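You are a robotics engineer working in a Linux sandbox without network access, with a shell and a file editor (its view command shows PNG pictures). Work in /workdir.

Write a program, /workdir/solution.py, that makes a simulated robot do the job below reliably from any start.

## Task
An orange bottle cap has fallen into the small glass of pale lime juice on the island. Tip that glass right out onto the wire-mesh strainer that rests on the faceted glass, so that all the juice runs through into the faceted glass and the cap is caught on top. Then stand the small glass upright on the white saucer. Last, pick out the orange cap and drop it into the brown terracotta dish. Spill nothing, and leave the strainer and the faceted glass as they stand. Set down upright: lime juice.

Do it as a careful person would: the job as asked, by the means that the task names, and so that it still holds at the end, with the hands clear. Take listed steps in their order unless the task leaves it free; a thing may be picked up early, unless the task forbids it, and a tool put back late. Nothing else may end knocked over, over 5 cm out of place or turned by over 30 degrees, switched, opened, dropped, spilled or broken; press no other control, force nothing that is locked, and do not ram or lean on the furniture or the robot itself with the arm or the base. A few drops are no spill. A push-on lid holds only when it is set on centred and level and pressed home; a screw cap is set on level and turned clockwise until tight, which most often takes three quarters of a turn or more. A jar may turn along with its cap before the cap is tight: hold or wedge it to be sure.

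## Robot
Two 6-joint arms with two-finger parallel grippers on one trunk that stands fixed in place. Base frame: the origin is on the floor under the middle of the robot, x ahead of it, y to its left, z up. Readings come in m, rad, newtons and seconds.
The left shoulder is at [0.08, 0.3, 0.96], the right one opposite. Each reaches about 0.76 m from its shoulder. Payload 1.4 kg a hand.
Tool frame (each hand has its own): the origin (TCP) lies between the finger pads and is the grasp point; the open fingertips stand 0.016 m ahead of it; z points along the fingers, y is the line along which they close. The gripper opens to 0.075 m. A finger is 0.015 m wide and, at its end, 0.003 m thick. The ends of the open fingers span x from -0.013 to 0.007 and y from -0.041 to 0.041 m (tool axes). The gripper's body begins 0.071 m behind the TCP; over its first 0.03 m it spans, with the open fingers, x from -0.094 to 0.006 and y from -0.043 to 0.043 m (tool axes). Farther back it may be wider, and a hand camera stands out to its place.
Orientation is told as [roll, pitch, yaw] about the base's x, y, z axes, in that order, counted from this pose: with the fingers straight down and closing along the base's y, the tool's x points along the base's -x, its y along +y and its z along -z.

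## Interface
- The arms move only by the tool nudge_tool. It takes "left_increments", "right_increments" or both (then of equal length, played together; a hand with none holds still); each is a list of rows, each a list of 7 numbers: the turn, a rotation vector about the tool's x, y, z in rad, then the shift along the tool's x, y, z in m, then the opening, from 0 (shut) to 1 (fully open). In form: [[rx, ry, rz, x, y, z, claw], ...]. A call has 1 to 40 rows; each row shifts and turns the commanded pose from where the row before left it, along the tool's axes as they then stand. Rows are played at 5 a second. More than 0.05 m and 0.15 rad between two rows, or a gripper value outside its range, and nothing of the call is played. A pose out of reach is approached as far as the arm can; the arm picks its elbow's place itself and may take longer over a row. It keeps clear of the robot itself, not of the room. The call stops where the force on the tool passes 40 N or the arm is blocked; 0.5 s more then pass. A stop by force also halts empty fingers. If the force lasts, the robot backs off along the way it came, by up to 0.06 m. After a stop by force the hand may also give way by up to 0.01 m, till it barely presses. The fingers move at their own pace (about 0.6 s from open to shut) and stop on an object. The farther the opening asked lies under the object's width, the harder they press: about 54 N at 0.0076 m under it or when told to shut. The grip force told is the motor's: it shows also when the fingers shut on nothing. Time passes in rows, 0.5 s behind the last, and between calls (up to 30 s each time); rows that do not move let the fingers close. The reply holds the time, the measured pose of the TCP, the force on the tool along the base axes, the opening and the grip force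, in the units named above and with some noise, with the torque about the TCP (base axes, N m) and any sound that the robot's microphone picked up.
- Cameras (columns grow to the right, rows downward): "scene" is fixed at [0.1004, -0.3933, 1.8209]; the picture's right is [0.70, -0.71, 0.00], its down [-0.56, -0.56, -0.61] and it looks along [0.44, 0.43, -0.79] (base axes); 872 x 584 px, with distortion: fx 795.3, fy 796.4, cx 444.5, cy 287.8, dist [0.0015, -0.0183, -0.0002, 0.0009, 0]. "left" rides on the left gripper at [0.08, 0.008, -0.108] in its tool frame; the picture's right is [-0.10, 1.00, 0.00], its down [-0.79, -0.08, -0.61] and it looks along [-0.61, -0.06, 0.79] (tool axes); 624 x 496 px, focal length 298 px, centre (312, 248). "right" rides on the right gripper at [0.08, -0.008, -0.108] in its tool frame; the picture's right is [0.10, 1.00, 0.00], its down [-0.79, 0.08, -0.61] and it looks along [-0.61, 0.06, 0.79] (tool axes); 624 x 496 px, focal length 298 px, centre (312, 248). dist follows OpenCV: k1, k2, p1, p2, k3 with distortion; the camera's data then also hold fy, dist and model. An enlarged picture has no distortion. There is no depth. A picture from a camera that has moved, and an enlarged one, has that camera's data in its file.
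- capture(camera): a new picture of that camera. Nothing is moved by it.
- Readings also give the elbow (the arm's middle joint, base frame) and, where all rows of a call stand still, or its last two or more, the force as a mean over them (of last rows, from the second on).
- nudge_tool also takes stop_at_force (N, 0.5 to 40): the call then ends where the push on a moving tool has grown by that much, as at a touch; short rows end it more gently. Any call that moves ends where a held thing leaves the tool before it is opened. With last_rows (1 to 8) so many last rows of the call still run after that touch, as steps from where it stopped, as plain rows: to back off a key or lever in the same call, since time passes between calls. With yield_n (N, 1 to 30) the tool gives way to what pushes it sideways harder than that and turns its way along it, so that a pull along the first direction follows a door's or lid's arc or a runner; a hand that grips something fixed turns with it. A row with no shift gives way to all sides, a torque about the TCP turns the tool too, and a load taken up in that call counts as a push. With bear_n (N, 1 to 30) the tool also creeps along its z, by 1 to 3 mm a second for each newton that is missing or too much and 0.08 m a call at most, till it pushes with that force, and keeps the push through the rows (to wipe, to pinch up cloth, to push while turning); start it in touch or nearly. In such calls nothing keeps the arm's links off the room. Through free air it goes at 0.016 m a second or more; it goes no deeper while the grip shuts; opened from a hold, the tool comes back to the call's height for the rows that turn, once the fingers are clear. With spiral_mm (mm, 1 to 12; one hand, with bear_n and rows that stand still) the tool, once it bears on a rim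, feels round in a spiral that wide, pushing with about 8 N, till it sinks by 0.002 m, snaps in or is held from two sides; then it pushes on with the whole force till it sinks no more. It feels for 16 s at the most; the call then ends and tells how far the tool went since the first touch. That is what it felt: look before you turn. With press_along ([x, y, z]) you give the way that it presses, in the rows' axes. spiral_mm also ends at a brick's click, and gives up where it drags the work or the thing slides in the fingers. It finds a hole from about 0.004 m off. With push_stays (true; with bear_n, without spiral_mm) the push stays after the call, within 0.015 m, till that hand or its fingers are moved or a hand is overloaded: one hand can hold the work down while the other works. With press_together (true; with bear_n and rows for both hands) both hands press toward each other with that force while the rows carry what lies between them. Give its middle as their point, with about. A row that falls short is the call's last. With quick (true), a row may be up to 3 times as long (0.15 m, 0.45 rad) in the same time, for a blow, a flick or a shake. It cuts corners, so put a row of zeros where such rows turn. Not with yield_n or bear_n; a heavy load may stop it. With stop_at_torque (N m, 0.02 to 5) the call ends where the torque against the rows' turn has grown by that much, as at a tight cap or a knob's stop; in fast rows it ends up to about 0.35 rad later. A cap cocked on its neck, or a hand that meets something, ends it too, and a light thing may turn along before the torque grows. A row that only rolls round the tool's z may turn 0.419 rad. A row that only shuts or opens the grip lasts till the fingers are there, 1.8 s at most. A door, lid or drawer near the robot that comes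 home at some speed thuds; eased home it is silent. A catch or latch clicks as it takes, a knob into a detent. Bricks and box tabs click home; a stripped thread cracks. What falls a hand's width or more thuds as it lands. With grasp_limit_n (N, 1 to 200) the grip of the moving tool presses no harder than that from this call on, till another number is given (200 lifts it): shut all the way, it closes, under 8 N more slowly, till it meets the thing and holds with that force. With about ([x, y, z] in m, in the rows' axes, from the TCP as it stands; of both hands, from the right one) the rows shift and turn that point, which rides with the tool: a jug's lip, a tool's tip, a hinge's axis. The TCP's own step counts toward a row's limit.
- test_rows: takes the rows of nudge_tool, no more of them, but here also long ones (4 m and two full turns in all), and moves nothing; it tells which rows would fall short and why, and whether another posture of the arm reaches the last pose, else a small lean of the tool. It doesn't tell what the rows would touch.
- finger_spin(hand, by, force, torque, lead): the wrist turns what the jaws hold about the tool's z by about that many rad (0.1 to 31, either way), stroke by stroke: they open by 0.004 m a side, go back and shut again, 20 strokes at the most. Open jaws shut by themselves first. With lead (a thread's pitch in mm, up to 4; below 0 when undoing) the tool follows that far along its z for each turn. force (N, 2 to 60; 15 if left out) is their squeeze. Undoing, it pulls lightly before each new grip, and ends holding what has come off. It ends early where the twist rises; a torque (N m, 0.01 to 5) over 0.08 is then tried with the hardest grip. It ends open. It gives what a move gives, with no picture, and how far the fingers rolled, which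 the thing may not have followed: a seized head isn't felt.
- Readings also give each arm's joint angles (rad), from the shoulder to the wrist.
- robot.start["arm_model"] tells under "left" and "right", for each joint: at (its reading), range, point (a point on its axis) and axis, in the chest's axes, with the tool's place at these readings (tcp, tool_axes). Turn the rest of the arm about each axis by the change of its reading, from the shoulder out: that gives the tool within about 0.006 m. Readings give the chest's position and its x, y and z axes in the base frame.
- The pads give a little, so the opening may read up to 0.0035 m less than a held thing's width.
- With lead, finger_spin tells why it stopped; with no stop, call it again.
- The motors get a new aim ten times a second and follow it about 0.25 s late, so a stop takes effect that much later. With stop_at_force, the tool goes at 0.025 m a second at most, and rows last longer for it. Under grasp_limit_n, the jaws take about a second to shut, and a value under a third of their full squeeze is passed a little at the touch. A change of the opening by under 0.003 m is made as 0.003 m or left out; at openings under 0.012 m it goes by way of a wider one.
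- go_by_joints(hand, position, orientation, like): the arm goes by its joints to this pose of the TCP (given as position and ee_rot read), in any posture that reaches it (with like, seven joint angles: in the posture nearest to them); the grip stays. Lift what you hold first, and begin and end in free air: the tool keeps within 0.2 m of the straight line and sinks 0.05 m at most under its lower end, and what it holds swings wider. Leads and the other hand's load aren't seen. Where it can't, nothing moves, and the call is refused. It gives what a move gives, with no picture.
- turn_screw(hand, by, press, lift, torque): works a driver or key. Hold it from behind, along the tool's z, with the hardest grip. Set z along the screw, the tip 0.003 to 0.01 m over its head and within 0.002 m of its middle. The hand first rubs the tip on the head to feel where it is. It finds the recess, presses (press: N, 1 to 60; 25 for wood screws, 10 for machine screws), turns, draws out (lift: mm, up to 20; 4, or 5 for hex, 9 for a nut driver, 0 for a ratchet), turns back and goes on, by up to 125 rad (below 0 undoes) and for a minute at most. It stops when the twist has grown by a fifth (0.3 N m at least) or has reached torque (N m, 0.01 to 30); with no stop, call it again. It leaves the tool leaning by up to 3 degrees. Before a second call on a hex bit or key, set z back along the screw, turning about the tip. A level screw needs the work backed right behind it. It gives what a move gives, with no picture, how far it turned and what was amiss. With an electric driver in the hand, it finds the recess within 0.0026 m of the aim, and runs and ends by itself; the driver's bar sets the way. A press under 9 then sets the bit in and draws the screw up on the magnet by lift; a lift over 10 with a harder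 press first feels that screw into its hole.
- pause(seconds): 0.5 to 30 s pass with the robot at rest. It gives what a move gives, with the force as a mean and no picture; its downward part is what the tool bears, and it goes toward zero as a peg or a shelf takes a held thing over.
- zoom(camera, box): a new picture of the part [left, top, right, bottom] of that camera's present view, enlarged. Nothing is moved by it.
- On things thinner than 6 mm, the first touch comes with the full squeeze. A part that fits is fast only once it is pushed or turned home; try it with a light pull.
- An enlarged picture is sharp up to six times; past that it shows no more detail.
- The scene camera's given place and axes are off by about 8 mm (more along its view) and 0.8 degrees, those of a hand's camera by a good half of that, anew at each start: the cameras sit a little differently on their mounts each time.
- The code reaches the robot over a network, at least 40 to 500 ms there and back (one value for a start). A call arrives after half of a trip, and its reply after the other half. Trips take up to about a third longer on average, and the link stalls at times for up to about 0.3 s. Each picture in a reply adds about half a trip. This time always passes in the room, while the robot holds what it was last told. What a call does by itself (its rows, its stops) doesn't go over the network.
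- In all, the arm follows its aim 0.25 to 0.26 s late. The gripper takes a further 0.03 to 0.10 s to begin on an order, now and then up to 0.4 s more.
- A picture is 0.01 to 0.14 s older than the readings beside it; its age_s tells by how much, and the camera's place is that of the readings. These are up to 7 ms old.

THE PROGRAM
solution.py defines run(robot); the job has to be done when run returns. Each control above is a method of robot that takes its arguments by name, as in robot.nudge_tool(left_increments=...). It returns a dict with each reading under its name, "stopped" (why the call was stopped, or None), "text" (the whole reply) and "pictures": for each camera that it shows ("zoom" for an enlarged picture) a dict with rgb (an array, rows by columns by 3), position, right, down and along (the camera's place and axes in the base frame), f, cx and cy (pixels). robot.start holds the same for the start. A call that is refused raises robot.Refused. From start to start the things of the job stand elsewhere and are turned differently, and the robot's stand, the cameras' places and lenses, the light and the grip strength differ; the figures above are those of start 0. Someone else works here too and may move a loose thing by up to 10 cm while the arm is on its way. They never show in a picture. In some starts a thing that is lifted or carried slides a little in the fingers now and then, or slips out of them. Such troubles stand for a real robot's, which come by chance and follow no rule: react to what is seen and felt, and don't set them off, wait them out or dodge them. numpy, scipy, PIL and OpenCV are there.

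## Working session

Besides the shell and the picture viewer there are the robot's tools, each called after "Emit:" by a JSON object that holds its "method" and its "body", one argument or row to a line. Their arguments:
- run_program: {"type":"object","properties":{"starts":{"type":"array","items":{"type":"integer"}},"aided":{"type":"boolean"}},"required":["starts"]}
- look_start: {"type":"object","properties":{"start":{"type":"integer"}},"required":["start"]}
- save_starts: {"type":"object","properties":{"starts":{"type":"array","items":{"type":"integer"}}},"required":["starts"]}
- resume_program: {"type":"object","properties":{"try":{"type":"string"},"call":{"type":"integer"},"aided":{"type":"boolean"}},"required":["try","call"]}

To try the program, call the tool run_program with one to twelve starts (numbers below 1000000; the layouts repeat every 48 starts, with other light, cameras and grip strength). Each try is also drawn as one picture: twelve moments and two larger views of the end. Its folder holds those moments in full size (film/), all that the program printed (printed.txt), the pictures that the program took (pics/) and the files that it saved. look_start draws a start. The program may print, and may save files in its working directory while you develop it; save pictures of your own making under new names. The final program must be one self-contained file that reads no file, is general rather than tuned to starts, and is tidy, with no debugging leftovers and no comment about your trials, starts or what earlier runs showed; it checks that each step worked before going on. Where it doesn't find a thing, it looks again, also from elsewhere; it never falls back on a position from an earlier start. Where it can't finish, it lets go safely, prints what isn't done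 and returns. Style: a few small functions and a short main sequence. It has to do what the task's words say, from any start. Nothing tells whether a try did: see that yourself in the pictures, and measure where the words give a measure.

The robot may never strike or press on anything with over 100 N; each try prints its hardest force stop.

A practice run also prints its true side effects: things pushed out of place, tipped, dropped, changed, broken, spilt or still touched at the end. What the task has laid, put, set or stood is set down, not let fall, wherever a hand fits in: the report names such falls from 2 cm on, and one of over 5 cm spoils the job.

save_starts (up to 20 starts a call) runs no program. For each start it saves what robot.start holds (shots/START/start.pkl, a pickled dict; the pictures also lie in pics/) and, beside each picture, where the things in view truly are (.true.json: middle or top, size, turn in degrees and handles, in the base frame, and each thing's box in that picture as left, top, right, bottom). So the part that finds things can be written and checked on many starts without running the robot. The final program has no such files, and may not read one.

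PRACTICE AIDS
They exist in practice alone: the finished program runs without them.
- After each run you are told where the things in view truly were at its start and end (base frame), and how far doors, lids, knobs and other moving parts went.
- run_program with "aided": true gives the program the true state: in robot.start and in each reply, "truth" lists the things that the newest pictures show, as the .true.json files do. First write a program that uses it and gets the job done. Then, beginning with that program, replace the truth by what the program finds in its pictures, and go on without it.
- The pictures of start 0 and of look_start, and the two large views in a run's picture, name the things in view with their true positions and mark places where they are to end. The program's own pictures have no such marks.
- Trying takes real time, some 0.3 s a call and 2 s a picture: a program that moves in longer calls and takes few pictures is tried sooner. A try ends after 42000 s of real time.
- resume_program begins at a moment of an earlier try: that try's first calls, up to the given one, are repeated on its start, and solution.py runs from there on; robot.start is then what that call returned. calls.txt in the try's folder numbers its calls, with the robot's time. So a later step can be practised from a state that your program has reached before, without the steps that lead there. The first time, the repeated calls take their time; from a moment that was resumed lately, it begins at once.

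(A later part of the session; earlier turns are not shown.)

```bash
cd /workdir/src && cat build.sh && wc -l *.py && cat a_geom.py b_arm.py c_view.py
```

```text
cd /workdir/src; cat [a-z]_*.py > ../dev/sol.py
if [ "$1" = clean ]; then cp ../dev/sol.py ../solution.py; else cat ../dev/sol.py dbg.py $1 > ../solution.py; fi
python3 -c "import runpy; runpy.run_path(\"../solution.py\")" && echo built
   70 a_geom.py
  157 b_arm.py
    2 body1.py
    8 body2.py
   12 body3.py
  130 c_view.py
  144 d_work.py
   56 dbg.py
  167 e_look.py
    6 ed.py
  198 f_glass.py
  173 g_cap.py
   14 loop.py
   20 mkres.py
   59 z_main.py
 1216 total
"""Strain the lime juice, stand its glass on the saucer and put the bottle cap in the dish."""
from collections import namedtuple

import cv2
import numpy as np
from scipy.optimize import least_squares
from scipy.spatial.transform import Rotation


class Trouble(Exception):
    """A step did not go as planned."""


# ------------------------------------------------------------------ geometry

X, Y, Z = np.eye(3)
DEG = np.pi / 180


def norm(v):
    return np.linalg.norm(v, axis=-1)


def unit(v):
    return v / norm(v)[..., None]


def span(reach, step):
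    count = round(reach / step)
    return np.arange(-count, count + 1) * step


def grid(*values):
    return np.stack(np.meshgrid(*values, indexing="ij"), -1).reshape(-1, len(values))


def turn(axis, angle=1.0):
    vector = np.multiply.outer(angle, axis)
    return Rotation.from_rotvec(vector.reshape(-1, 3)).as_matrix().reshape(vector.shape + (3,))


def aim(pitch, yaw=0.0):
    """Tool axes with the fingers pointing `pitch` below level and closing sideways."""
    return turn(Z, yaw) @ turn(Y, np.pi / 2 + pitch)


def bearing(v):
    return np.arctan2(v[..., 1], v[..., 0])


def placed(points, position, axes):
    return position[..., None, :] + points @ axes.swapaxes(-1, -2)


def circles(*rings, count=180):
    """Points on level circles, each given as (radius, height)."""
    around = turn(Z, np.arange(count) * 2 * np.pi / count)
    return np.concatenate([around @ [radius, 0, height] for radius, height in rings])


def optimise(worth, guess, spread):
    """The highest worth and its parameters, found by a narrowing random search."""
    random, best = np.random.default_rng(0), np.array([guess])
    for scale in np.geomspace(1, 0.015, 18):
        tries = np.vstack([best, random.normal(random.choice(best, 1200), scale * np.array(spread))])
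        values = worth(tries)
        best = tries[np.argsort(-values)[:30]]
    return values.max(), best[0]


# ------------------------------------------------------------------ the arms

BASES = {"left": np.array([0.06, 0.3, 0.96]), "right": np.array([0.06, -0.3, 0.96])}
SHOULDER, UPPER, FORE, BEND, LINK, HAND, CRANK = 0.02, 0.264, 0.2522, 0.2402, 0.0738, 0.1667, 0.044
LOWEST = np.array([-1.4, -1.3, 0.5, -1.4, -1.35, -2.0])
HIGHEST = np.array([1.4, 1.9, 2.92, 1.4, 1.35, 2.0])
FRICTION = np.array([0.0033, 0.011, 0.006, 0.0055, 0.0035, 0.004])
BACKLASH = np.array([0.002, 0, 0, 0, 0.001, 0.002])
SAG = np.array([0, 0.008, 0.004, 0.005, 0, 0])
OPEN = 0.075
# A finger from its tip to its root, in tool axes: z, the x of its sloping edge, its thickness.
FINGER = [(0.015, -0.006, 0.003), (0.007, -0.012, 0.004), (0.0, -0.018, 0.006), (-0.006, -0.024, 0.0075),
          (-0.012, -0.03, 0.009), (-0.018, -0.036, 0.011), (-0.024, -0.042, 0.013), (-0.035, -0.053, 0.018),
          (-0.05, -0.094, 0.025), (-0.068, -0.094, 0.026)]

# What the readings get wrong, and how large each part tends to be.
Errors = namedtuple("Errors", "joints stand hand_shift hand_turn scene_shift scene_turn")
USUAL_ERRORS = Errors(np.array([0.7, 1, 1, 3, 1.5, 2.5]) * DEG, np.array([0.005, 0.005, 0.001]),
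                      np.full(3, 0.005), np.full(3, 0.006), np.full(3, 0.015), np.full(3, 0.012))


def forward(q):
    """TCP, tool axes, elbow, wrist and wrist axes for joint angles, from the arm's base."""
    q = np.moveaxis(q, -1, 0)
    plane = turn(Z, q[0])
    elbow = SHOULDER * plane[..., 0] + UPPER * (plane @ turn(Y, q[1]))[..., 2]
    wrist = elbow + FORE * (plane @ turn(Y, q[1] + q[2] - BEND))[..., 2]
    link = plane @ turn(Y, q[1] + q[2] + q[3])
    axes = link @ turn(X, q[4]) @ turn(Z, q[5])
    return wrist + LINK * link[..., 2] + axes @ [CRANK, 0, HAND], axes, elbow, wrist, link


def inverse(position, axes):
    knuckle = position - axes @ [CRANK, 0, HAND]
    swing = bearing(knuckle)
    local = turn(Z, -swing) @ axes
    slope = np.arctan2(-local[..., 2, 2], local[..., 0, 2]) + np.pi / 2
    rest = turn(Y, -slope) @ local
    out = norm(knuckle[..., :2]) - SHOULDER - LINK * np.sin(slope)
    up = knuckle[..., 2] - LINK * np.cos(slope)
    fold = np.arccos(np.clip((out**2 + up**2 - UPPER**2 - FORE**2) / (2 * UPPER * FORE), -1, 1))
    lean = np.arctan2(out, up) - np.arctan2(FORE * np.sin(fold), UPPER + FORE * np.cos(fold))
    return np.stack([swing, lean, fold + BEND, slope - lean - fold - BEND,
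                     np.arctan2(-rest[..., 1, 2], rest[..., 2, 2]),
                     np.arctan2(-rest[..., 0, 1], rest[..., 0, 0])], -1)


def tool_pose(q, base, errors):
    position, axes = forward(q)[:2]
    stand = turn(errors.stand)
    return base + position @ stand.T, stand @ axes


def hand_balls():
    """The shut hand and its camera as balls in tool axes: x, y, z, radius, and the side it opens to."""
    fingers = [(x, side * thick, z, 0, side) for z, edge, thick in FINGER
               for x in np.linspace(edge, 0.006, int(-edge / 0.014) + 2) for side in (-1, 1)]
    palm = grid(np.linspace(-0.09, 0.002, 5), span(0.04, 0.02), [-0.076], [0.012], [0])
    wrist = grid([-CRANK], [0], [-0.11, -0.14, -0.17], [0.033], [0])
    stalk = grid(np.linspace(0, 0.065, 5), [0], [-0.12], [0.008], [0])
    return np.vstack([fingers, palm, wrist, stalk, (-0.084, 0, -0.1, 0.012, 0), (0.087, 0, -0.118, 0.02, 0)])


class Arm:
    """One arm, steered by its true joint angles: the readings plus the calibrated errors."""

    def __init__(self, robot, side):
        self.robot, self.side, self.base = robot, side, BASES[side]
        self.errors = Errors(*(0 * part for part in USUAL_ERRORS))
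        self.rest = np.array([np.sign(self.base[1]), -0.35, 1.6, 1.25, 0, 0])
        self.heading = np.zeros(6)  # the way each joint was last driven, from -1 to 1
        self.slack = np.zeros(6)    # where each motor stands in its backlash, from -1 to 1
        self.lag = np.zeros(6)      # how far the joints have fallen behind their commands
        self.opening = OPEN
        self.read(robot.start)

    def read(self, reply):
        axes = Rotation.from_euler("xyz", reply[self.side + "_ee_rot"]).as_matrix() * [-1, 1, -1]
        self.motors = inverse(reply[self.side + "_position"] - self.base, axes)
        self.width = reply[self.side + "_width"]

    @property
    def q(self):
        slopes = np.cumsum(self.motors) - self.motors[0]
        return self.motors + self.errors.joints + SAG * np.sin(slopes) - BACKLASH * self.slack

    def pose(self, q=None):
        return tool_pose(self.q if q is None else q, self.base, self.errors)

    def solve(self, position, axes):
        stand = turn(self.errors.stand)
        return inverse((position - self.base) @ stand, stand.T @ axes)

    def leeway(self, q):
        """How far the joints are from their limits; below zero a pose is out of reach."""
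        motors = q - self.errors.joints
        return np.minimum(motors - LOWEST, HIGHEST - motors).min(-1)

    def play(self, waypoints, speed=1.0):
        """Move the joints evenly through the waypoints, driving them past their friction."""
        path = [self.q]
        for q in waypoints:
            position, axes = forward(np.linspace(path[-1], q, 21))[:2]
            turns = Rotation.from_matrix(axes[:-1].swapaxes(1, 2) @ axes[1:]).magnitude()
            rows = 20 / speed * max(norm(np.diff(position, axis=0)).max() / 0.03, turns.max() / 0.1)
            path += list(np.linspace(path[-1], q, int(rows) + 2)[1:])
        path = np.array(path) + self.motors - self.q
        headings = [self.heading]
        for step in np.diff(path, axis=0):
            headings.append(np.clip(headings[-1] + step / 0.0015, -1, 1))
        self.heading = headings[-1]
        position, axes = forward(path + FRICTION * headings)[:2]
        turns = Rotation.from_matrix(axes[:-1].swapaxes(1, 2) @ axes[1:]).as_rotvec()
        self.send(np.c_[turns, np.einsum("nij,ni->nj", axes[:-1], np.diff(position, axis=0))])
        self.lag = self.lag + path[-1] - self.motors
        for step in np.diff([*path[:-1], self.motors], axis=0):
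            self.slack = np.clip(self.slack + step / BACKLASH.max(), -1, 1)

    def send(self, rows, **options):
        rows = np.c_[rows, np.full(len(rows), self.opening / OPEN)].tolist()
        for first in range(0, len(rows), 40):
            reply = self.robot.nudge_tool(**{self.side + "_increments": rows[first:first + 40]}, **options)
            self.read(reply)
            if reply["stopped"]:
                raise Trouble(reply["stopped"])

    def follow(self, waypoints, speed):
        """Go on from the first waypoint, making up half of the lag at each of the others."""
        for last, q in zip(waypoints, waypoints[1:]):
            self.play([q + (self.q - last) / 2], speed)

    def miss(self, q):
        return norm(self.pose(q)[0] - self.pose()[0])

    def settle(self, q, within=0.0015, tries=5):
        for _ in range(tries):
            if self.miss(q) > within:
                self.play([self.q + (q - self.q) * np.clip(self.miss(q) / 0.01, 0.55, 1)], 0.4)

    def lower(self, start, q):
        """Sink gently to a posture, and ease off again if something holds the hand up."""
        before = self.lag
        self.follow([start, q], 0.17)
        if self.miss(q) < 0.007:
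            self.settle(q, tries=2)
        if self.miss(q) > 0.0025 and self.miss(self.q + self.lag - before) > 0.007:
            self.play([self.q - 0.7 * (self.lag - before)], 0.3)

    def raised(self, q, height):
        """A posture lifted from the shoulder alone, which is in reach even at full stretch."""
        return q - np.eye(6)[1] * height / norm(forward(q)[0][:2])

    def grip(self, opening, force=200):
        self.opening = opening
        self.send(np.zeros((3, 6)), grasp_limit_n=force)


# ------------------------------------------------------------------ pictures

# Each thing: its radius and height, those of its hollow's floor, the layer of a picture in which
# it stands out, and the points whose outline is looked for, counted from the middle of its top.
Thing = namedtuple("Thing", "radius height bore floor layer shape")
THINGS = {
    "strainer": Thing(0.045, 0.089, 0.03, 0.0615, "dark", circles((0.0407, 0))),
    "glass": Thing(0.03, 0.0715, 0.02, 0.006, "dark", circles((0.0275, 0))),
    "saucer": Thing(0.075, 0.019, 0.04, 0.006, "white", circles((0.0749, 0))),
    "dish": Thing(0.047, 0.036, 0.037, 0.006, "brown", circles((0.0455, 0.0025), (0.047, 0), (0.041, -0.035))),
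}
BEARINGS = span(np.pi, 0.5 * DEG)
FINGERTIPS = np.array([[0.006, -0.039, 0.015], [0.006, 0.039, 0.015]])
HANDLE = np.array([(x, side * (0.0046 + 0.025 * x), 0.003)
                   for x in np.linspace(0.056, 0.136, 14) for side in (-1, 1)])


class View:
    """A picture and the calibrated pose of its camera."""

    def __init__(self, arm, camera, box=None):
        reply = arm.robot.zoom(camera=camera, box=box) if box else arm.robot.capture(camera=camera)
        self.arm, self.camera = arm, camera
        self.data = reply["pictures"]["zoom" if box else camera]
        red, green, blue = np.moveaxis(self.data["rgb"].astype(np.float32), -1, 0)
        self.size = np.array(red.shape[::-1])
        self.layers = {"dark": -green / 25, "light": green / 25, "white": (blue - 0.85 * red) / 12,
                       "brown": (red - 1.3 * green) / 20, "beige": (2 * red - 1.5 * blue) / 50,
                       "orange": np.minimum((red - 1.3 * green) / 16, (green - 1.1 * blue) / 22)}
        self.mount = np.array(self.data["position"])
        self.mount_axes = np.column_stack([self.data[key] for key in ("right", "down", "along")])
        if camera != "scene":
            position, axes = forward(arm.motors)[:2]
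            self.mount, self.mount_axes = (self.mount - arm.base - position) @ axes, axes.T @ self.mount_axes
        self.joints = arm.q - arm.errors.joints
        self.correct(arm.errors)

    def correct(self, errors):
        if self.camera == "scene":
            self.place = self.mount + errors.scene_shift
            self.axes = turn(errors.scene_turn) @ self.mount_axes
        else:
            self.tool = position, axes = tool_pose(self.joints + errors.joints, self.arm.base, errors)
            self.place = position + axes @ (self.mount + errors.hand_shift)
            self.axes = axes @ turn(errors.hand_turn) @ self.mount_axes

    def local(self, points):
        return (points - self.place) @ self.axes

    def pixels(self, points):
        local, data = self.local(points).astype(np.float32), self.data
        x, y = np.moveaxis(local[..., :2] / np.maximum(local[..., 2:], 0.01), -1, 0)
        if "dist" in data:
            k1, k2, p1, p2, k3 = map(float, data["dist"])
            r2 = np.minimum(x * x + y * y, 2)
            k = 1 + r2 * (k1 + r2 * (k2 + r2 * k3)) + 2 * (p1 * y + p2 * x)
            x, y = x * k + p2 * r2, y * k + p1 * r2
        column, row = data["cx"] + data["f"] * x, data["cy"] + data.get("fy", data["f"]) * y
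        return np.stack([column, row], -1).astype(np.float32)

    def ray(self, pixel):
        return unit(self.axes @ [pixel[0] - self.data["cx"], pixel[1] - self.data["cy"], self.data["f"]])

    def level(self, ray, height):
        """Where a ray from the camera comes down to a height."""
        return self.place + ray * (height - self.place[2]) / min(ray[2], -0.01)

    def scale(self, point):
        return self.data["f"] / norm(point - self.place)

    def shows(self, point):
        pixel = self.pixels(point)
        return (pixel > 0).all() and (pixel < self.size).all() and unit(self.place - point)[2] > 0.2

    def zoom(self, point, radius):
        """A new, enlarged picture of the surroundings of a point."""
        share = np.clip(2 * radius * self.data["f"] / self.local(point)[2] / self.size[1], 1 / 6, 1)
        corner = np.clip(self.pixels(point) - share * self.size / 2, 0, (1 - share) * self.size)
        return View(self.arm, self.camera, [int(v) for v in (*corner, *(corner + share * self.size))])

    def contrast(self, layer, points, normals, step):
        """From 0 to 1, how clearly a thin line or an edge runs through each set of points."""
        scale = self.scale(points.reshape(-1, 3)[::7].mean(0))
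        image = cv2.GaussianBlur(self.layers[layer], (0, 0), max(0.6 * step * scale, 0.0005 * scale, 0.5))
        gap = max(0.002 + step / 2, 1.5 / scale) * normals

        def at(offset):
            parts = np.array_split(self.pixels(points + offset), len(points) // 30000 + 1)
            return np.vstack([cv2.remap(image, part, None, cv2.INTER_LINEAR, borderValue=np.nan) for part in parts])

        line = layer in ("dark", "light")
        rise = np.fmax(at(0) - np.maximum(at(-gap), at(gap)) if line else at(-gap / 2) - at(gap / 2), 0)
        return (rise / (1 + rise)).mean(-1)

    def match(self, thing, centre, reach, depth=0.0):
        """The score and place of a thing's best outline near a centre: within `reach` at the
        same height or, given a `depth`, across the line of sight and that far along it."""
        ray = unit(centre - self.place)
        side = unit(np.cross(ray, Z))
        frame = np.array([side, np.cross(ray, side), ray])
        normals = circles((1, 0), count=48) @ frame
        outline = thing.shape[(thing.shape @ normals.T).argmax(0)]
        stretch = norm(centre - self.place) / thing.radius
        for step in (0.002, 0.0007, 0.0002):
            shifts = grid(span(reach, step), span(reach, step), span(depth, step * stretch))
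            centres = centre + (shifts @ frame if depth else shifts)
            scores = self.contrast(thing.layer, centres[:, None] + outline, normals, step)
            centre, reach = centres[scores.argmax()], 1.5 * step
            depth = min(depth, reach * stretch)
        return scores.max(), centre

    def wires(self, rim, angles):
        """How clearly the strainer's handle shows at each bearing from the rim that it rests on."""
        turns = turn(Z, angles)
        return np.max([sum(self.contrast(layer, placed(HANDLE + aside * Y, rim, turns), turns[:, None, :, 1], 0.001)
                           for layer in ("dark", "light")) for aside in span(0.004, 0.002)], 0)

    def orange_patch(self, point, reach):
        """The corners of the cap-sized orange patch nearest to a point, or None if none is in reach."""
        def offset(hull):
            place = self.level(self.ray(hull.mean(0)), point[2])
            return norm(place - point) if 0.00025 < cv2.contourArea(hull) / self.scale(place)**2 < 0.002 else np.inf

        mask = cv2.GaussianBlur(self.layers["orange"], (0, 0), max(0.0002 * self.scale(point), 0.5)) > 1
        mask = cv2.morphologyEx(mask.astype(np.uint8), cv2.MORPH_CLOSE, None, iterations=int(0.0015 * self.scale(point)) + 1)
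        contours = cv2.findContours(mask, cv2.RETR_LIST, cv2.CHAIN_APPROX_SIMPLE)[0]
        hulls = [cv2.convexHull(contour)[:, 0] for contour in contours if len(contour) > 8]
        return min((hull for hull in hulls if offset(hull) < reach), key=offset, default=None)
```

```bash
cd /workdir/src && cat d_work.py e_look.py
```

```text
# ------------------------------------------------------------------ the workplace

SLAB = 0.035
# Kinds of posture to look from: near and far, with the wrist straight, bent and rolled.
LOOKOUTS = [(0, -0.2, 1.3, 1.1, 0, -1.5), (0, -0.3, 1.6, 1.2, 0, 0), (0, 0.1, 1.4, 0.6, -0.5, 1.5),
            (0, 0.6, 0.7, 1.0, 0, 0), (0, 0.8, 0.7, 0.5, 0.6, -1.7), (0, 0.3, 1.7, -0.2, 0.5, -1.7)]
HAND_BALLS = hand_balls()
GLASS_POINTS = circles((0.028, 0.072), (0.029, 0.05), (0.03, 0.025), (0.024, 0), count=12)

# A hold on the glass: the fingers' pitch, their height over its foot, and how far its middle lies ahead.
Hold = namedtuple("Hold", "pitch height ahead", defaults=[0.004])


def beyond(out, up):
    """The distance from a solid, given the distances beyond its side and above its top."""
    return np.where((out > 0) & (up > 0), np.hypot(out, up), np.maximum(out, up))


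def glass_in_hand(hold):
    """The foot and the axes of the held glass, in tool axes."""
    axes = aim(hold.pitch).swapaxes(-1, -2)
    return (hold.ahead * axes[..., 0].T - hold.height * axes[..., 2].T).T, axes


class Job:
    """What is known about the island and the things on it, as the working arm measures them."""

    def __init__(self, robot):
        self.arms = {side: Arm(robot, side) for side in BASES}
        self.arm = self.arms["right"]
        self.calibrated = self.emptied = False
        self.table = 0.92
        self.edge = 0.0, X  # the island's top lies where point @ edge[1] > edge[0]
        self.spots = {}     # where each thing stands, with z = 0
        self.handle = 0.0   # the bearing of the strainer's handle
        self.hold = None    # while the glass is held: the hold on it
        self.pinch = None   # while the cap is held: its middle, in tool axes
        self.pickup = None  # the postures by which the held thing was taken
        self.misses = 0     # each miss makes the next pinch on the cap a little deeper

    def foot(self, name):
        on_saucer = name == "glass" and norm(self.spots[name] - self.spots.get("saucer", np.inf)) < 0.04
        return self.spots[name] + (self.table + on_saucer * THINGS["saucer"].floor) * Z

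    def top(self, name):
        return self.foot(name) + THINGS[name].height * Z

    def floor(self, name):
        """The middle of a thing's hollow floor. The strainer's lies a little toward its handle."""
        return self.foot(name) + turn(Z, self.handle) @ [0.0015 * (name == "strainer"), 0, THINGS[name].floor]

    def distance(self, points, ignore=()):
        """From each point to the island or the nearest thing on it."""
        gaps = [beyond(self.edge[0] - points @ self.edge[1], points[..., 2] - self.table)]
        for name in self.spots.keys() - set(ignore):
            thing, offset = THINGS[name], points - self.floor(name)
            out, up = norm(offset[..., :2]), offset[..., 2] + thing.floor - thing.height - 0.004
            gaps += [beyond(np.maximum(out - thing.radius, thing.bore - out), up),
                     beyond(out - thing.radius, offset[..., 2])]
        if "strainer" in self.spots:
            along, offset = turn(Z, self.handle)[:, 0], points - self.top("strainer")
            gaps.append(norm(offset - np.clip(offset @ along, 0.05, 0.136)[..., None] * along) - 0.009)
        return np.min(gaps, 0)

    def room(self, q, hold=None, pinch=None, ignore=(), width=OPEN):
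        """The least distance of the hand, the wrist and what is held from their surroundings."""
        balls = HAND_BALLS
        if hold:
            balls = np.vstack([balls, np.pad(placed(GLASS_POINTS, *glass_in_hand(hold)), [(0, 0), (0, 2)])])
        if pinch is not None:
            balls = np.vstack([balls, [*pinch, 0.019, 0]])
        points = balls[:, :3] + np.multiply.outer(width / 2, np.outer(balls[:, 4], Y))
        hand = self.distance(placed(points, *self.arm.pose(q)), ignore) - balls[:, 3]
        wrist, link = forward(q)[3:]
        motors = placed(grid([0, -0.035, -0.07], [0], [0, LINK]), self.arm.base + wrist, link)
        return np.minimum(hand.min(-1), self.distance(motors).min(-1) - 0.04)


def detours(arm, q):
    """Postures raised, drawn back, stepped aside and pitched from a given one."""
    position, axes = arm.pose(q)
    plane = turn(Z, q[0])
    changes = grid([0, -0.04, -0.12], [0, -0.06, 0.06], [0, 0.04, 0.08, 0.14], [0, -0.3, 0.3])
    found = arm.solve(position + changes[:, :3] @ plane.T, turn(plane[:, 1], changes[:, 3]) @ axes)
    return np.vstack([q, found[arm.leeway(found) > 0]])


def travel(job, goal):
    """Move to a posture along a short, clear way. A load goes slowly: up, level across, and down."""
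    arm, start = job.arm, job.arm.q
    load = dict(hold=job.hold, pinch=job.pinch, width=arm.width)
    margin, speed, levelness = (0.016, 0.35, 4) if arm.opening == 0 else (0.025, 1, 0)
    ends = [(q, job.room(q, **load)) for q in (start, goal)]

    def length(a, b):
        return norm((a - b) * [0.5, 0.4, 0.3, 0.2, 0.15, 0.08])

    def tilt(q):
        return np.arccos(np.minimum(arm.pose(q)[1][..., 2, :] @ glass_in_hand(job.hold)[1][:, 2], 1))

    def clear(a, b):
        path = np.linspace(a, b, 20)
        need = np.min([np.minimum(room - 0.002 + 0.1 * length(path, q), margin) for q, room in ends], 0)
        good = job.room(path, **load) > need
        if job.hold:
            good &= tilt(path) < max(tilt(start), tilt(goal), 20 * DEG) + 8 * DEG
        return good.all(0)

    outs, ins = detours(arm, start), detours(arm, goal)
    outs, ins = outs[clear(start, outs)], ins[clear(goal, ins)]
    outs, ins = np.repeat(outs, len(ins), 0), np.tile(ins, (len(outs), 1))
    cost = levelness * abs(forward(outs)[0] - forward(ins)[0])[:, 2]
    for a, b in ((start, outs), (outs, ins), (ins, goal)):
        cost += length(a, b) + norm(forward(a)[0] - forward(b)[0])
    for batch in np.array_split(np.argsort(cost), len(cost) // 60 + 1):
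        for best in batch[clear(outs[batch], ins[batch])]:
            arm.play([outs[best], ins[best]], speed)
            return arm.settle(goal, 0.003, 3)
    raise Trouble("there is no clear way for the arm")


def viewpoint(job, points, like, freedom=0.12):
    """A posture of the given kind from which the hand's camera looks down on the points."""
    arm, points = job.arm, np.array(points)[:, None]
    q = np.random.default_rng(0).normal(like, [0.6, freedom, freedom, 0.25, 0.25, 0.25], (6000, 6))
    q[:, [4, 5]] *= -np.sign(arm.base[1])
    position, axes = arm.pose(q)
    lens = position + axes @ [0.08, 0, -0.108]
    sight = points - lens
    right, down, along = np.einsum("knj,nji->ikn", sight, axes @ turn(Y, -37.6 * DEG) @ turn(Z, 90 * DEG))
    framed = (abs(right) + 0.06 < 0.95 * along) & (0.06 - down < 0.8 * along) & (down + 0.03 < -0.1 * along)
    worth = (framed * np.interp(-unit(sight)[..., 2], [0.2, 0.65, 0.9], [0, 0.45, 0.6]) / np.maximum(norm(sight), 0.3)).sum(0)
    safe = ((np.minimum(position, lens)[:, 2] > job.table + 0.16) & (lens[:, 0] > 0.22) & (arm.leeway(q) > 0.03)
            & ((norm((position - points)[..., :2]).min(0) < 0.15) | (norm((position - arm.base)[:, :2]) < 0.5)))
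    return next(q[i] for i in np.argsort(-(worth + 1) * safe) if job.room(q[i]) > 0.04)


def withdraw(job):
    """Take the arm out of the scene camera's way."""
    goal = job.pickup[-1] if job.hold else job.arm.rest
    if job.arm.miss(goal) > 0.01:
        travel(job, goal)


# ------------------------------------------------------------------ finding things

def search(job, view, name):
    """Look for a thing in a view and note its spot. Gives a sighting: close-up, name, place in it."""
    thing = THINGS[name]
    middles, reach = ([job.top(name)], 0.2) if name in job.spots else (list(BASES.values()), 0.8)
    tiles = [tile for tile in grid(span(0.25, 0.1) + 0.58, span(0.6, 0.1) - 0.05, [job.table + thing.height])
             if norm(tile - middles).min() < reach and view.local(tile)[2] > 0.1]
    found = sorted((view.match(thing, view.match(thing, tile, 0.052)[1], 0.004, 0.04) for tile in tiles),
                   key=lambda match: -match[0])
    others = [job.top(other) for other in job.spots if other != name and {name, other} != {"glass", "saucer"}]
    for score, place in found[:3]:
        if score > 0.2 and view.shows(place) and all(norm(place - top) > 0.05 for top in others):
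            close = view.zoom(place, 0.15 if name == "strainer" else 0.1)
            score, place = close.match(thing, place, 0.006, 0.04)
            if score > 0.36 and (name != "strainer" or close.wires(place, BEARINGS).max() > 0.17):
                job.spots[name] = close.level(place - close.place, job.table + thing.height) * [1, 1, 0]
                job.spots[name] = close.level(place - close.place, job.top(name)[2]) * [1, 1, 0]
                return close, name, close.local(place)
    return None


def look_around(job, likely):
    """One view after another: the scene camera's, then the free hand's from several sides."""
    withdraw(job)
    yield View(job.arm, "scene")
    if job.hold:
        travel(job, job.arm.raised(job.pickup[-1], 0.06) + np.eye(6)[0] * 0.3 * job.arm.rest[0])
        yield View(job.arm, "scene")
    else:
        for count, point in enumerate([*likely, *likely, *grid([0.48, 0.66], [-0.35, -0.1, 0.15], [job.table])]):
            travel(job, viewpoint(job, [point], LOOKOUTS[count % 3]))
            yield View(job.arm, job.arm.side)


def locate(job, name):
    for view in look_around(job, [job.top(name)] if name in job.spots else []):
        if sighting := search(job, view, name):
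            return sighting
    raise Trouble(f"the {name} is nowhere to be seen")


def still_there(job, name):
    for camera in ("scene", job.arm.side):
        view = View(job.arm, camera)
        if view.shows(job.top(name)):
            if view.zoom(job.top(name), 0.1).match(THINGS[name], job.top(name), 0.002, 0.004)[0] > 0.25:
                return True
    return False


def survey(job):
    """Find again whatever no longer shows where it stood."""
    withdraw(job)
    view = View(job.arm, "scene")
    for name in list(job.spots):
        if view.match(THINGS[name], job.top(name), 0.002, 0.004)[0] < 0.3:
            locate(job, name)


def approach(job, name, plan):
    """Go to the start of the postures planned at a thing, and plan anew if it has been moved."""
    for _ in range(3):
        way, before = plan(), job.spots[name]
        if way is None:
            raise Trouble(f"the {name} is out of reach")
        travel(job, way[0])
        if still_there(job, name):
            return way
        locate(job, name)
        if norm(job.spots[name] - before) < 0.004:
            travel(job, way[0])
            return way
    raise Trouble(f"the {name} does not stay put")


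def fingertip_rays(views):
    """Towards the open fingertips, in camera axes: they alone are dark in every picture."""
    view = views[0]
    brightest = np.max([each.data["rgb"][..., 1] for each in views], 0)
    rays = []
    for column, row in view.pixels(placed(FINGERTIPS, *view.tool)).astype(int) - [50, 40]:
        window = brightest[row:row + 80, column:column + 100]
        patches = cv2.connectedComponents(cv2.threshold(window, 0, 1, cv2.THRESH_BINARY_INV | cv2.THRESH_OTSU)[1])[1]
        rows, columns = np.nonzero(patches == np.bincount(patches[patches > 0]).argmax())
        rays.append(view.ray((column + columns[rows <= rows.min() + 1].mean(), row + rows.min())) @ view.axes)
    return np.array(rays)


def adjust(job, sightings, hand_view, tips=None):
    """Fit the errors, the island's height and the things' places to (view, name, seen) sightings."""
    names, views = list(job.spots), {hand_view, *(view for view, _, _ in sightings)}
    usual = np.concatenate(USUAL_ERRORS)

    def misfit(x):
        *errors, rest = np.split(x, np.cumsum([len(part) for part in USUAL_ERRORS]))
        job.arm.errors, job.table = Errors(*errors), rest[0]
        job.spots = {name: np.r_[xy, 0] for name, xy in zip(names, rest[1:].reshape(-1, 2))}
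        for view in views:
            view.correct(job.arm.errors)
        parts = [x[:len(usual)] / usual, [(job.table - 0.92) / 0.015]]
        for view, name, seen in sightings:
            expected = view.local(job.top(name))
            parts += [(unit(expected) * norm(seen) - seen) / 0.0005, [(norm(expected) / norm(seen) - 1) / 0.01]]
        if tips is not None:
            parts += list((unit(hand_view.local(placed(FINGERTIPS, *hand_view.tool))) - tips) / 0.002)
        return np.concatenate(parts)

    guess = np.concatenate([*job.arm.errors, [job.table], *(job.spots[name][:2] for name in names)])
    return misfit(least_squares(misfit, guess, loss="soft_l1", f_scale=1.5, x_scale=0.01, ftol=1e-4).x)


def find_edge(job, views):
    """The island's near edge. From in front of the island, its outline is the slab's lower side."""
    offset, angle = grid(np.arange(0.1, 0.65, 0.003), span(50 * DEG, 0.7 * DEG)).T
    axes = turn(Z, angle)
    nearest = np.min([axes[..., 0] @ spot for spot in job.spots.values()], 0) - offset
    offset, axes = (part[(nearest > 0.02) & (nearest < 0.22)] for part in (offset, axes))
    line = placed(grid([0], span(0.45, 0.02), [job.table]), offset[:, None] * axes[..., 0], axes)
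    scores = sum(view.contrast("beige", line - SLAB * Z * (axes[..., 0] @ view.place < offset)[:, None, None],
                               -axes[:, None, :, 0], 0.005) for view in views)
    job.edge = offset[scores.argmax()], axes[scores.argmax(), :, 0]


def calibrate(job):
    """Find the things, and measure the arm's and the cameras' errors against them."""
    scene = View(job.arm, "scene")
    job.spots, job.calibrated = {}, False
    fixed = [locate(job, name) for name in THINGS]

    def sight(view, reach):
        matches = {name: view.match(THINGS[name], job.top(name), reach, reach + 0.005)
                   for name in job.spots if view.shows(job.top(name))}
        return [(view, name, view.local(place)) for name, (score, place) in matches.items() if score > 0.38]

    views, sightings = [], []
    for like in LOOKOUTS:
        travel(job, viewpoint(job, [job.top(name) for name in ("strainer", *job.spots)], like))
        views.append(View(job.arm, job.arm.side))
        sightings += sight(views[-1], 0.05 if len(sightings) < 6 else 0.02)
        adjust(job, fixed + sightings, views[0])
    tips = fingertip_rays(views)
    adjust(job, fixed + sightings, views[0], tips)
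    for view in views:
        view.correct(job.arm.errors)
    sightings = [each for view in views for each in sight(view, 0.006)]
    misfit = adjust(job, fixed + sightings, views[0], tips)
    if len(sightings) < 8 or np.percentile(abs(misfit), 80) > 3:
        raise Trouble("the cameras do not agree on where things stand")
    scene.correct(job.arm.errors)
    find_edge(job, [scene, *views])
    job.handle = BEARINGS[np.argmax(sum(view.wires(job.top("strainer"), BEARINGS) for view in (fixed[0][0], *views)))]
    job.calibrated = True


def choose_arm(job, worth, bonus):
    """Change over to the other arm if its worth for what comes next is higher by over the bonus."""
    working, values = job.arm, {}
    for job.arm in job.arms.values():
        values[job.arm] = worth() + bonus * (job.arm is working)
    job.arm = working
    if max(values.values()) > values[working]:
        withdraw(job)
        job.arm = max(values, key=values.get)
        calibrate(job)
```

```bash
cd /workdir/src && cat f_glass.py
```

```text
# ------------------------------------------------------------------ the glass

HOLDS = [Hold(pitch * DEG, height) for pitch, height in
         [(10, 0.033), (15, 0.033), (5, 0.033), (20, 0.033), (40, 0.033), (35, 0.036), (45, 0.036),
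          (31, 0.045), (28, 0.052), (25, 0.058), (23, 0.062), (20, 0.063)]]
# Ways to pour, best first: the last tilt in degrees, the lip's height over the ring, and how far
# it stays short of the ring's middle.
POURS = [(130, 0.01, 0), (120, 0.01, 0), (120, 0.01, 0.005), (120, 0.016, 0.005), (114, 0.016, 0.005),
         (120, 0.023, 0.006), (114, 0.023, 0.008), (114, 0.032, 0.008)]
RING_HEIGHT = 0.0315  # over the floor of the strainer
GLASS_WIDTH, GLASS_FORCE = 0.058, 25
GLASS_RIM = circles((0.0275, THINGS["glass"].height), count=48)


def way_in(job, foot, hold):
    """Postures from a stand-off to a hold on a glass at `foot`, and last the lifted one."""
    arm = job.arm
    steep, high = max(hold.pitch, min(hold.pitch + 25 * DEG, 35 * DEG) * (hold.height < 0.04)), max(hold.height, 0.048)
    back, up, pitch = np.transpose([(0.065, high + 0.04, steep), (0.03, high + 0.015, steep), (0, high, steep),
                                    (0, (high + hold.height) / 2, (steep + hold.pitch) / 2),
                                    (0, hold.height, hold.pitch), (0.007, hold.height + 0.038, hold.pitch)])
    aside = span(50 * DEG, 5 * DEG)
    yaw = bearing(foot - arm.base) + aside
    q = arm.solve(placed(np.c_[-back - hold.ahead, 0 * up, up], foot, turn(Z, yaw)), aim(pitch, yaw[:, None]))
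    room = job.room(q, ignore=["glass"]).min(1)
    good = (arm.leeway(q).min(1) > 0) & (room > 0.008)
    return q[np.argmax(good + np.minimum(room, 0.02) - 0.01 * abs(aside))] if good.any() else None


def take_glass(job, hold):
    arm = job.arm
    way = approach(job, "glass", lambda: way_in(job, job.foot("glass"), hold))
    arm.follow(way[:-1], 0.5)
    arm.settle(way[-2])
    arm.grip(0, GLASS_FORCE)
    if abs(arm.width - GLASS_WIDTH) > 0.006:
        raise Trouble("the fingers missed the glass")
    job.hold, job.pickup, width = hold, way, arm.width
    del job.spots["glass"]
    arm.play([way[-1]], 0.2)
    if arm.width < width - 0.001:
        set_down(job, way)
        raise Trouble("the fingers slid up the glass")
    arm.settle(way[-1], 0.003, 2)


def gauge_hold(job):
    """The present hold on the glass, from where its rim shows in the hand's camera."""
    def rim(x):
        foot, axes = glass_in_hand(Hold(*x.T[:3]))
        return placed(placed(GLASS_RIM, foot + x[..., 3:] * Y, axes), *job.arm.pose())

    expected = np.array([*job.hold, 0])
    view = View(job.arm, job.arm.side).zoom(rim(expected).mean(0), 0.045)
    best, reach = expected + [0, 0.011, 0.002, 0], [0.33, 0.017, 0.012, 0.0015]
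    for step in (0.0013, 0.0004):
        steps = step * np.array([40, 1, 1, 1])
        tries = best + grid(*map(span, reach, steps))
        points = rim(tries)
        normals = unit(np.cross(np.gradient(points, axis=1), points - view.place))
        scores = view.contrast("dark", points, normals, step) + view.contrast("light", points, normals, step)
        best, reach = tries[np.argmax(scores - norm((tries - expected) * [0.1, 2, 2, 0]))], 1.5 * steps
    return Hold(*best[:3])


def set_down(job, way):
    """Lower the held glass along the way in, let go, and draw the hand back."""
    arm = job.arm
    arm.lower(way[-1], arm.raised(way[-2], -0.002))
    job.spots["glass"], job.hold = arm.pose()[0] * [1, 1, 0], None
    arm.grip(OPEN)
    arm.play(way[-3::-1], 0.5)
    locate(job, "glass")


def put_aside(job):
    """Stand the held glass on a free place near the island's edge, where any hold can take it."""
    offset, inward = job.edge
    along = np.cross(Z, inward)
    for shift in sorted(span(0.3, 0.02), key=abs):
        foot = (offset + 0.085) * inward + (job.arm.pose(job.pickup[-1])[0] @ along + shift) * along + job.table * Z
        ways = [way_in(job, foot, hold) for hold in (job.hold, HOLDS[0])]
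        if job.distance(foot + 0.08 * Z) > 0.07 and all(way is not None for way in ways):
            travel(job, ways[0][-1])
            return set_down(job, ways[0])
    raise Trouble("there is no free place for the glass")


def fetch_glass(job, suits):
    """Get the glass into a hold that suits what comes next, setting it aside to change holds."""
    for _ in range(3):
        if job.hold and suits(job.hold):
            return
        if job.hold:
            put_aside(job)
        holds = [hold for hold in HOLDS if way_in(job, job.foot("glass"), hold) is not None]
        if not holds:
            break
        take_glass(job, next(filter(suits, holds), holds[0]))
    raise Trouble("the glass cannot be taken in a suitable hold")


def plan_pour(job, hold, pours):
    """Postures that tip the glass about its lip, held low over the strainer, and last a raised one."""
    arm, ring = job.arm, job.floor("strainer") + RING_HEIGHT * Z
    toward, lip_side = grid(span(np.pi, 6 * DEG), span(120 * DEG, 6 * DEG)).T[..., None]
    lip_to_tcp = [-hold.ahead, 0, hold.height] - turn(Z, lip_side) @ [0.027, 0, 0.072]
    for most, lift, nearer in pours:
        tilts = np.r_[20, 40, 55, 68, 80, 92, np.linspace(100, most, 4), most]
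        heights = lift + np.interp(tilts, [20, 40, 55, 75, 90, 110], [0.08, 0.05, 0.03, 0.012, 0.003, 0])
        heights[-1] += 0.025
        backs = np.interp(tilts, [55, 100], [0.01, 0.017 + 0.15 * lift])
        lips = placed(np.c_[-backs, 0 * backs, heights], ring - nearer * unit(ring - arm.base), turn(Z, toward[:, 0]))
        glass = turn(Z, toward) @ turn(Y, tilts * DEG) @ turn(Z, -lip_side)
        q = arm.solve(lips + (glass @ lip_to_tcp[..., None])[..., 0], glass @ aim(hold.pitch))
        q = q[arm.leeway(q).min(1) > 0]
        if len(q):
            hand, load = (job.room(q, held, ignore=["glass"], width=GLASS_WIDTH).min(1) for held in (None, hold))
            good = (hand > 0.009) & (load > 0.005)
            if good.any():
                ease = 0.03 * np.minimum(arm.leeway(q).min(1), 0.3) - 0.003 * norm(q[:, 0] - arm.q)
                return q[np.argmax(good + np.minimum(hand, 0.03) + ease)]
    return None


def pour_rank(job):
    """The place in POURS of the best pour that the arm can do."""
    if job.hold or any(way_in(job, job.foot("glass"), hold) is not None for hold in HOLDS):
        for rank, pour in enumerate(POURS):
            if any(plan_pour(job, hold, [pour]) is not None for hold in HOLDS[:3]):
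                return rank
    return len(POURS) + 2


def poise(job, pours):
    """Tilt the glass over the strainer, short of pouring, and plan anew if it has slid on the way."""
    def mouth(hold):
        return placed(THINGS["glass"].height * Z, *glass_in_hand(hold))

    for _ in range(4):
        pour = approach(job, "strainer", lambda: plan_pour(job, job.hold, pours))
        job.arm.follow(pour[:2], 0.35)
        hold = gauge_hold(job)
        if norm(mouth(hold) - mouth(job.hold)) < 0.004:
            return pour
        job.hold = hold
        job.arm.play(pour[:1], 0.35)
    raise Trouble("the glass keeps sliding in the fingers")


def tip_out(job):
    if not job.hold:
        choose_arm(job, lambda: -pour_rank(job), 2)
    arm, rank = job.arm, max(pour_rank(job), 1)
    fetch_glass(job, lambda hold: plan_pour(job, hold, POURS[:rank + 1]) is not None)
    pour = poise(job, POURS[:rank + 3])
    arm.follow(pour[1:6], 0.2)
    arm.follow(pour[5:-1], 0.15)
    arm.robot.pause(seconds=3)
    job.emptied = True
    arm.play(pour[-1:], 0.2)
    arm.play(pour[1::-1], 0.6)


def strain_juice(job):
    if not job.emptied:
        tip_out(job)
    withdraw(job)
    arm = job.arm
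    if cap_near(View(arm, "scene"), job.floor("strainer") + CAP_RADIUS * Z) is None:
        if (View(arm, arm.side).zoom(arm.pose()[0], 0.035).layers["orange"] > 1).mean() > 0.02:
            job.emptied = False
            raise Trouble("the cap is still in the glass")
        print("The cap is not to be seen on the strainer.")


def way_to_saucer(job, hold):
    """The way in to the saucer's middle or, at full stretch, to a little short of it."""
    floor = job.floor("saucer")
    ways = (way_in(job, floor - short * unit(floor - job.arm.base), hold) for short in (0, 0.012 * (hold == HOLDS[-1])))
    return next((way[::-1] for way in ways if way is not None), None)


def stand_on_saucer(job):
    def suits(hold):
        return way_to_saucer(job, hold) is not None

    if job.hold and not suits(job.hold):
        put_aside(job)
    if not job.hold:
        choose_arm(job, lambda: any(map(suits, HOLDS)), 0)
    fetch_glass(job, suits)
    set_down(job, approach(job, "saucer", lambda: way_to_saucer(job, job.hold))[::-1])
    locate(job, "saucer")
    if norm(job.spots["glass"] - job.spots["saucer"]) > 0.022:
        raise Trouble("the glass does not stand in the middle of the saucer")
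```

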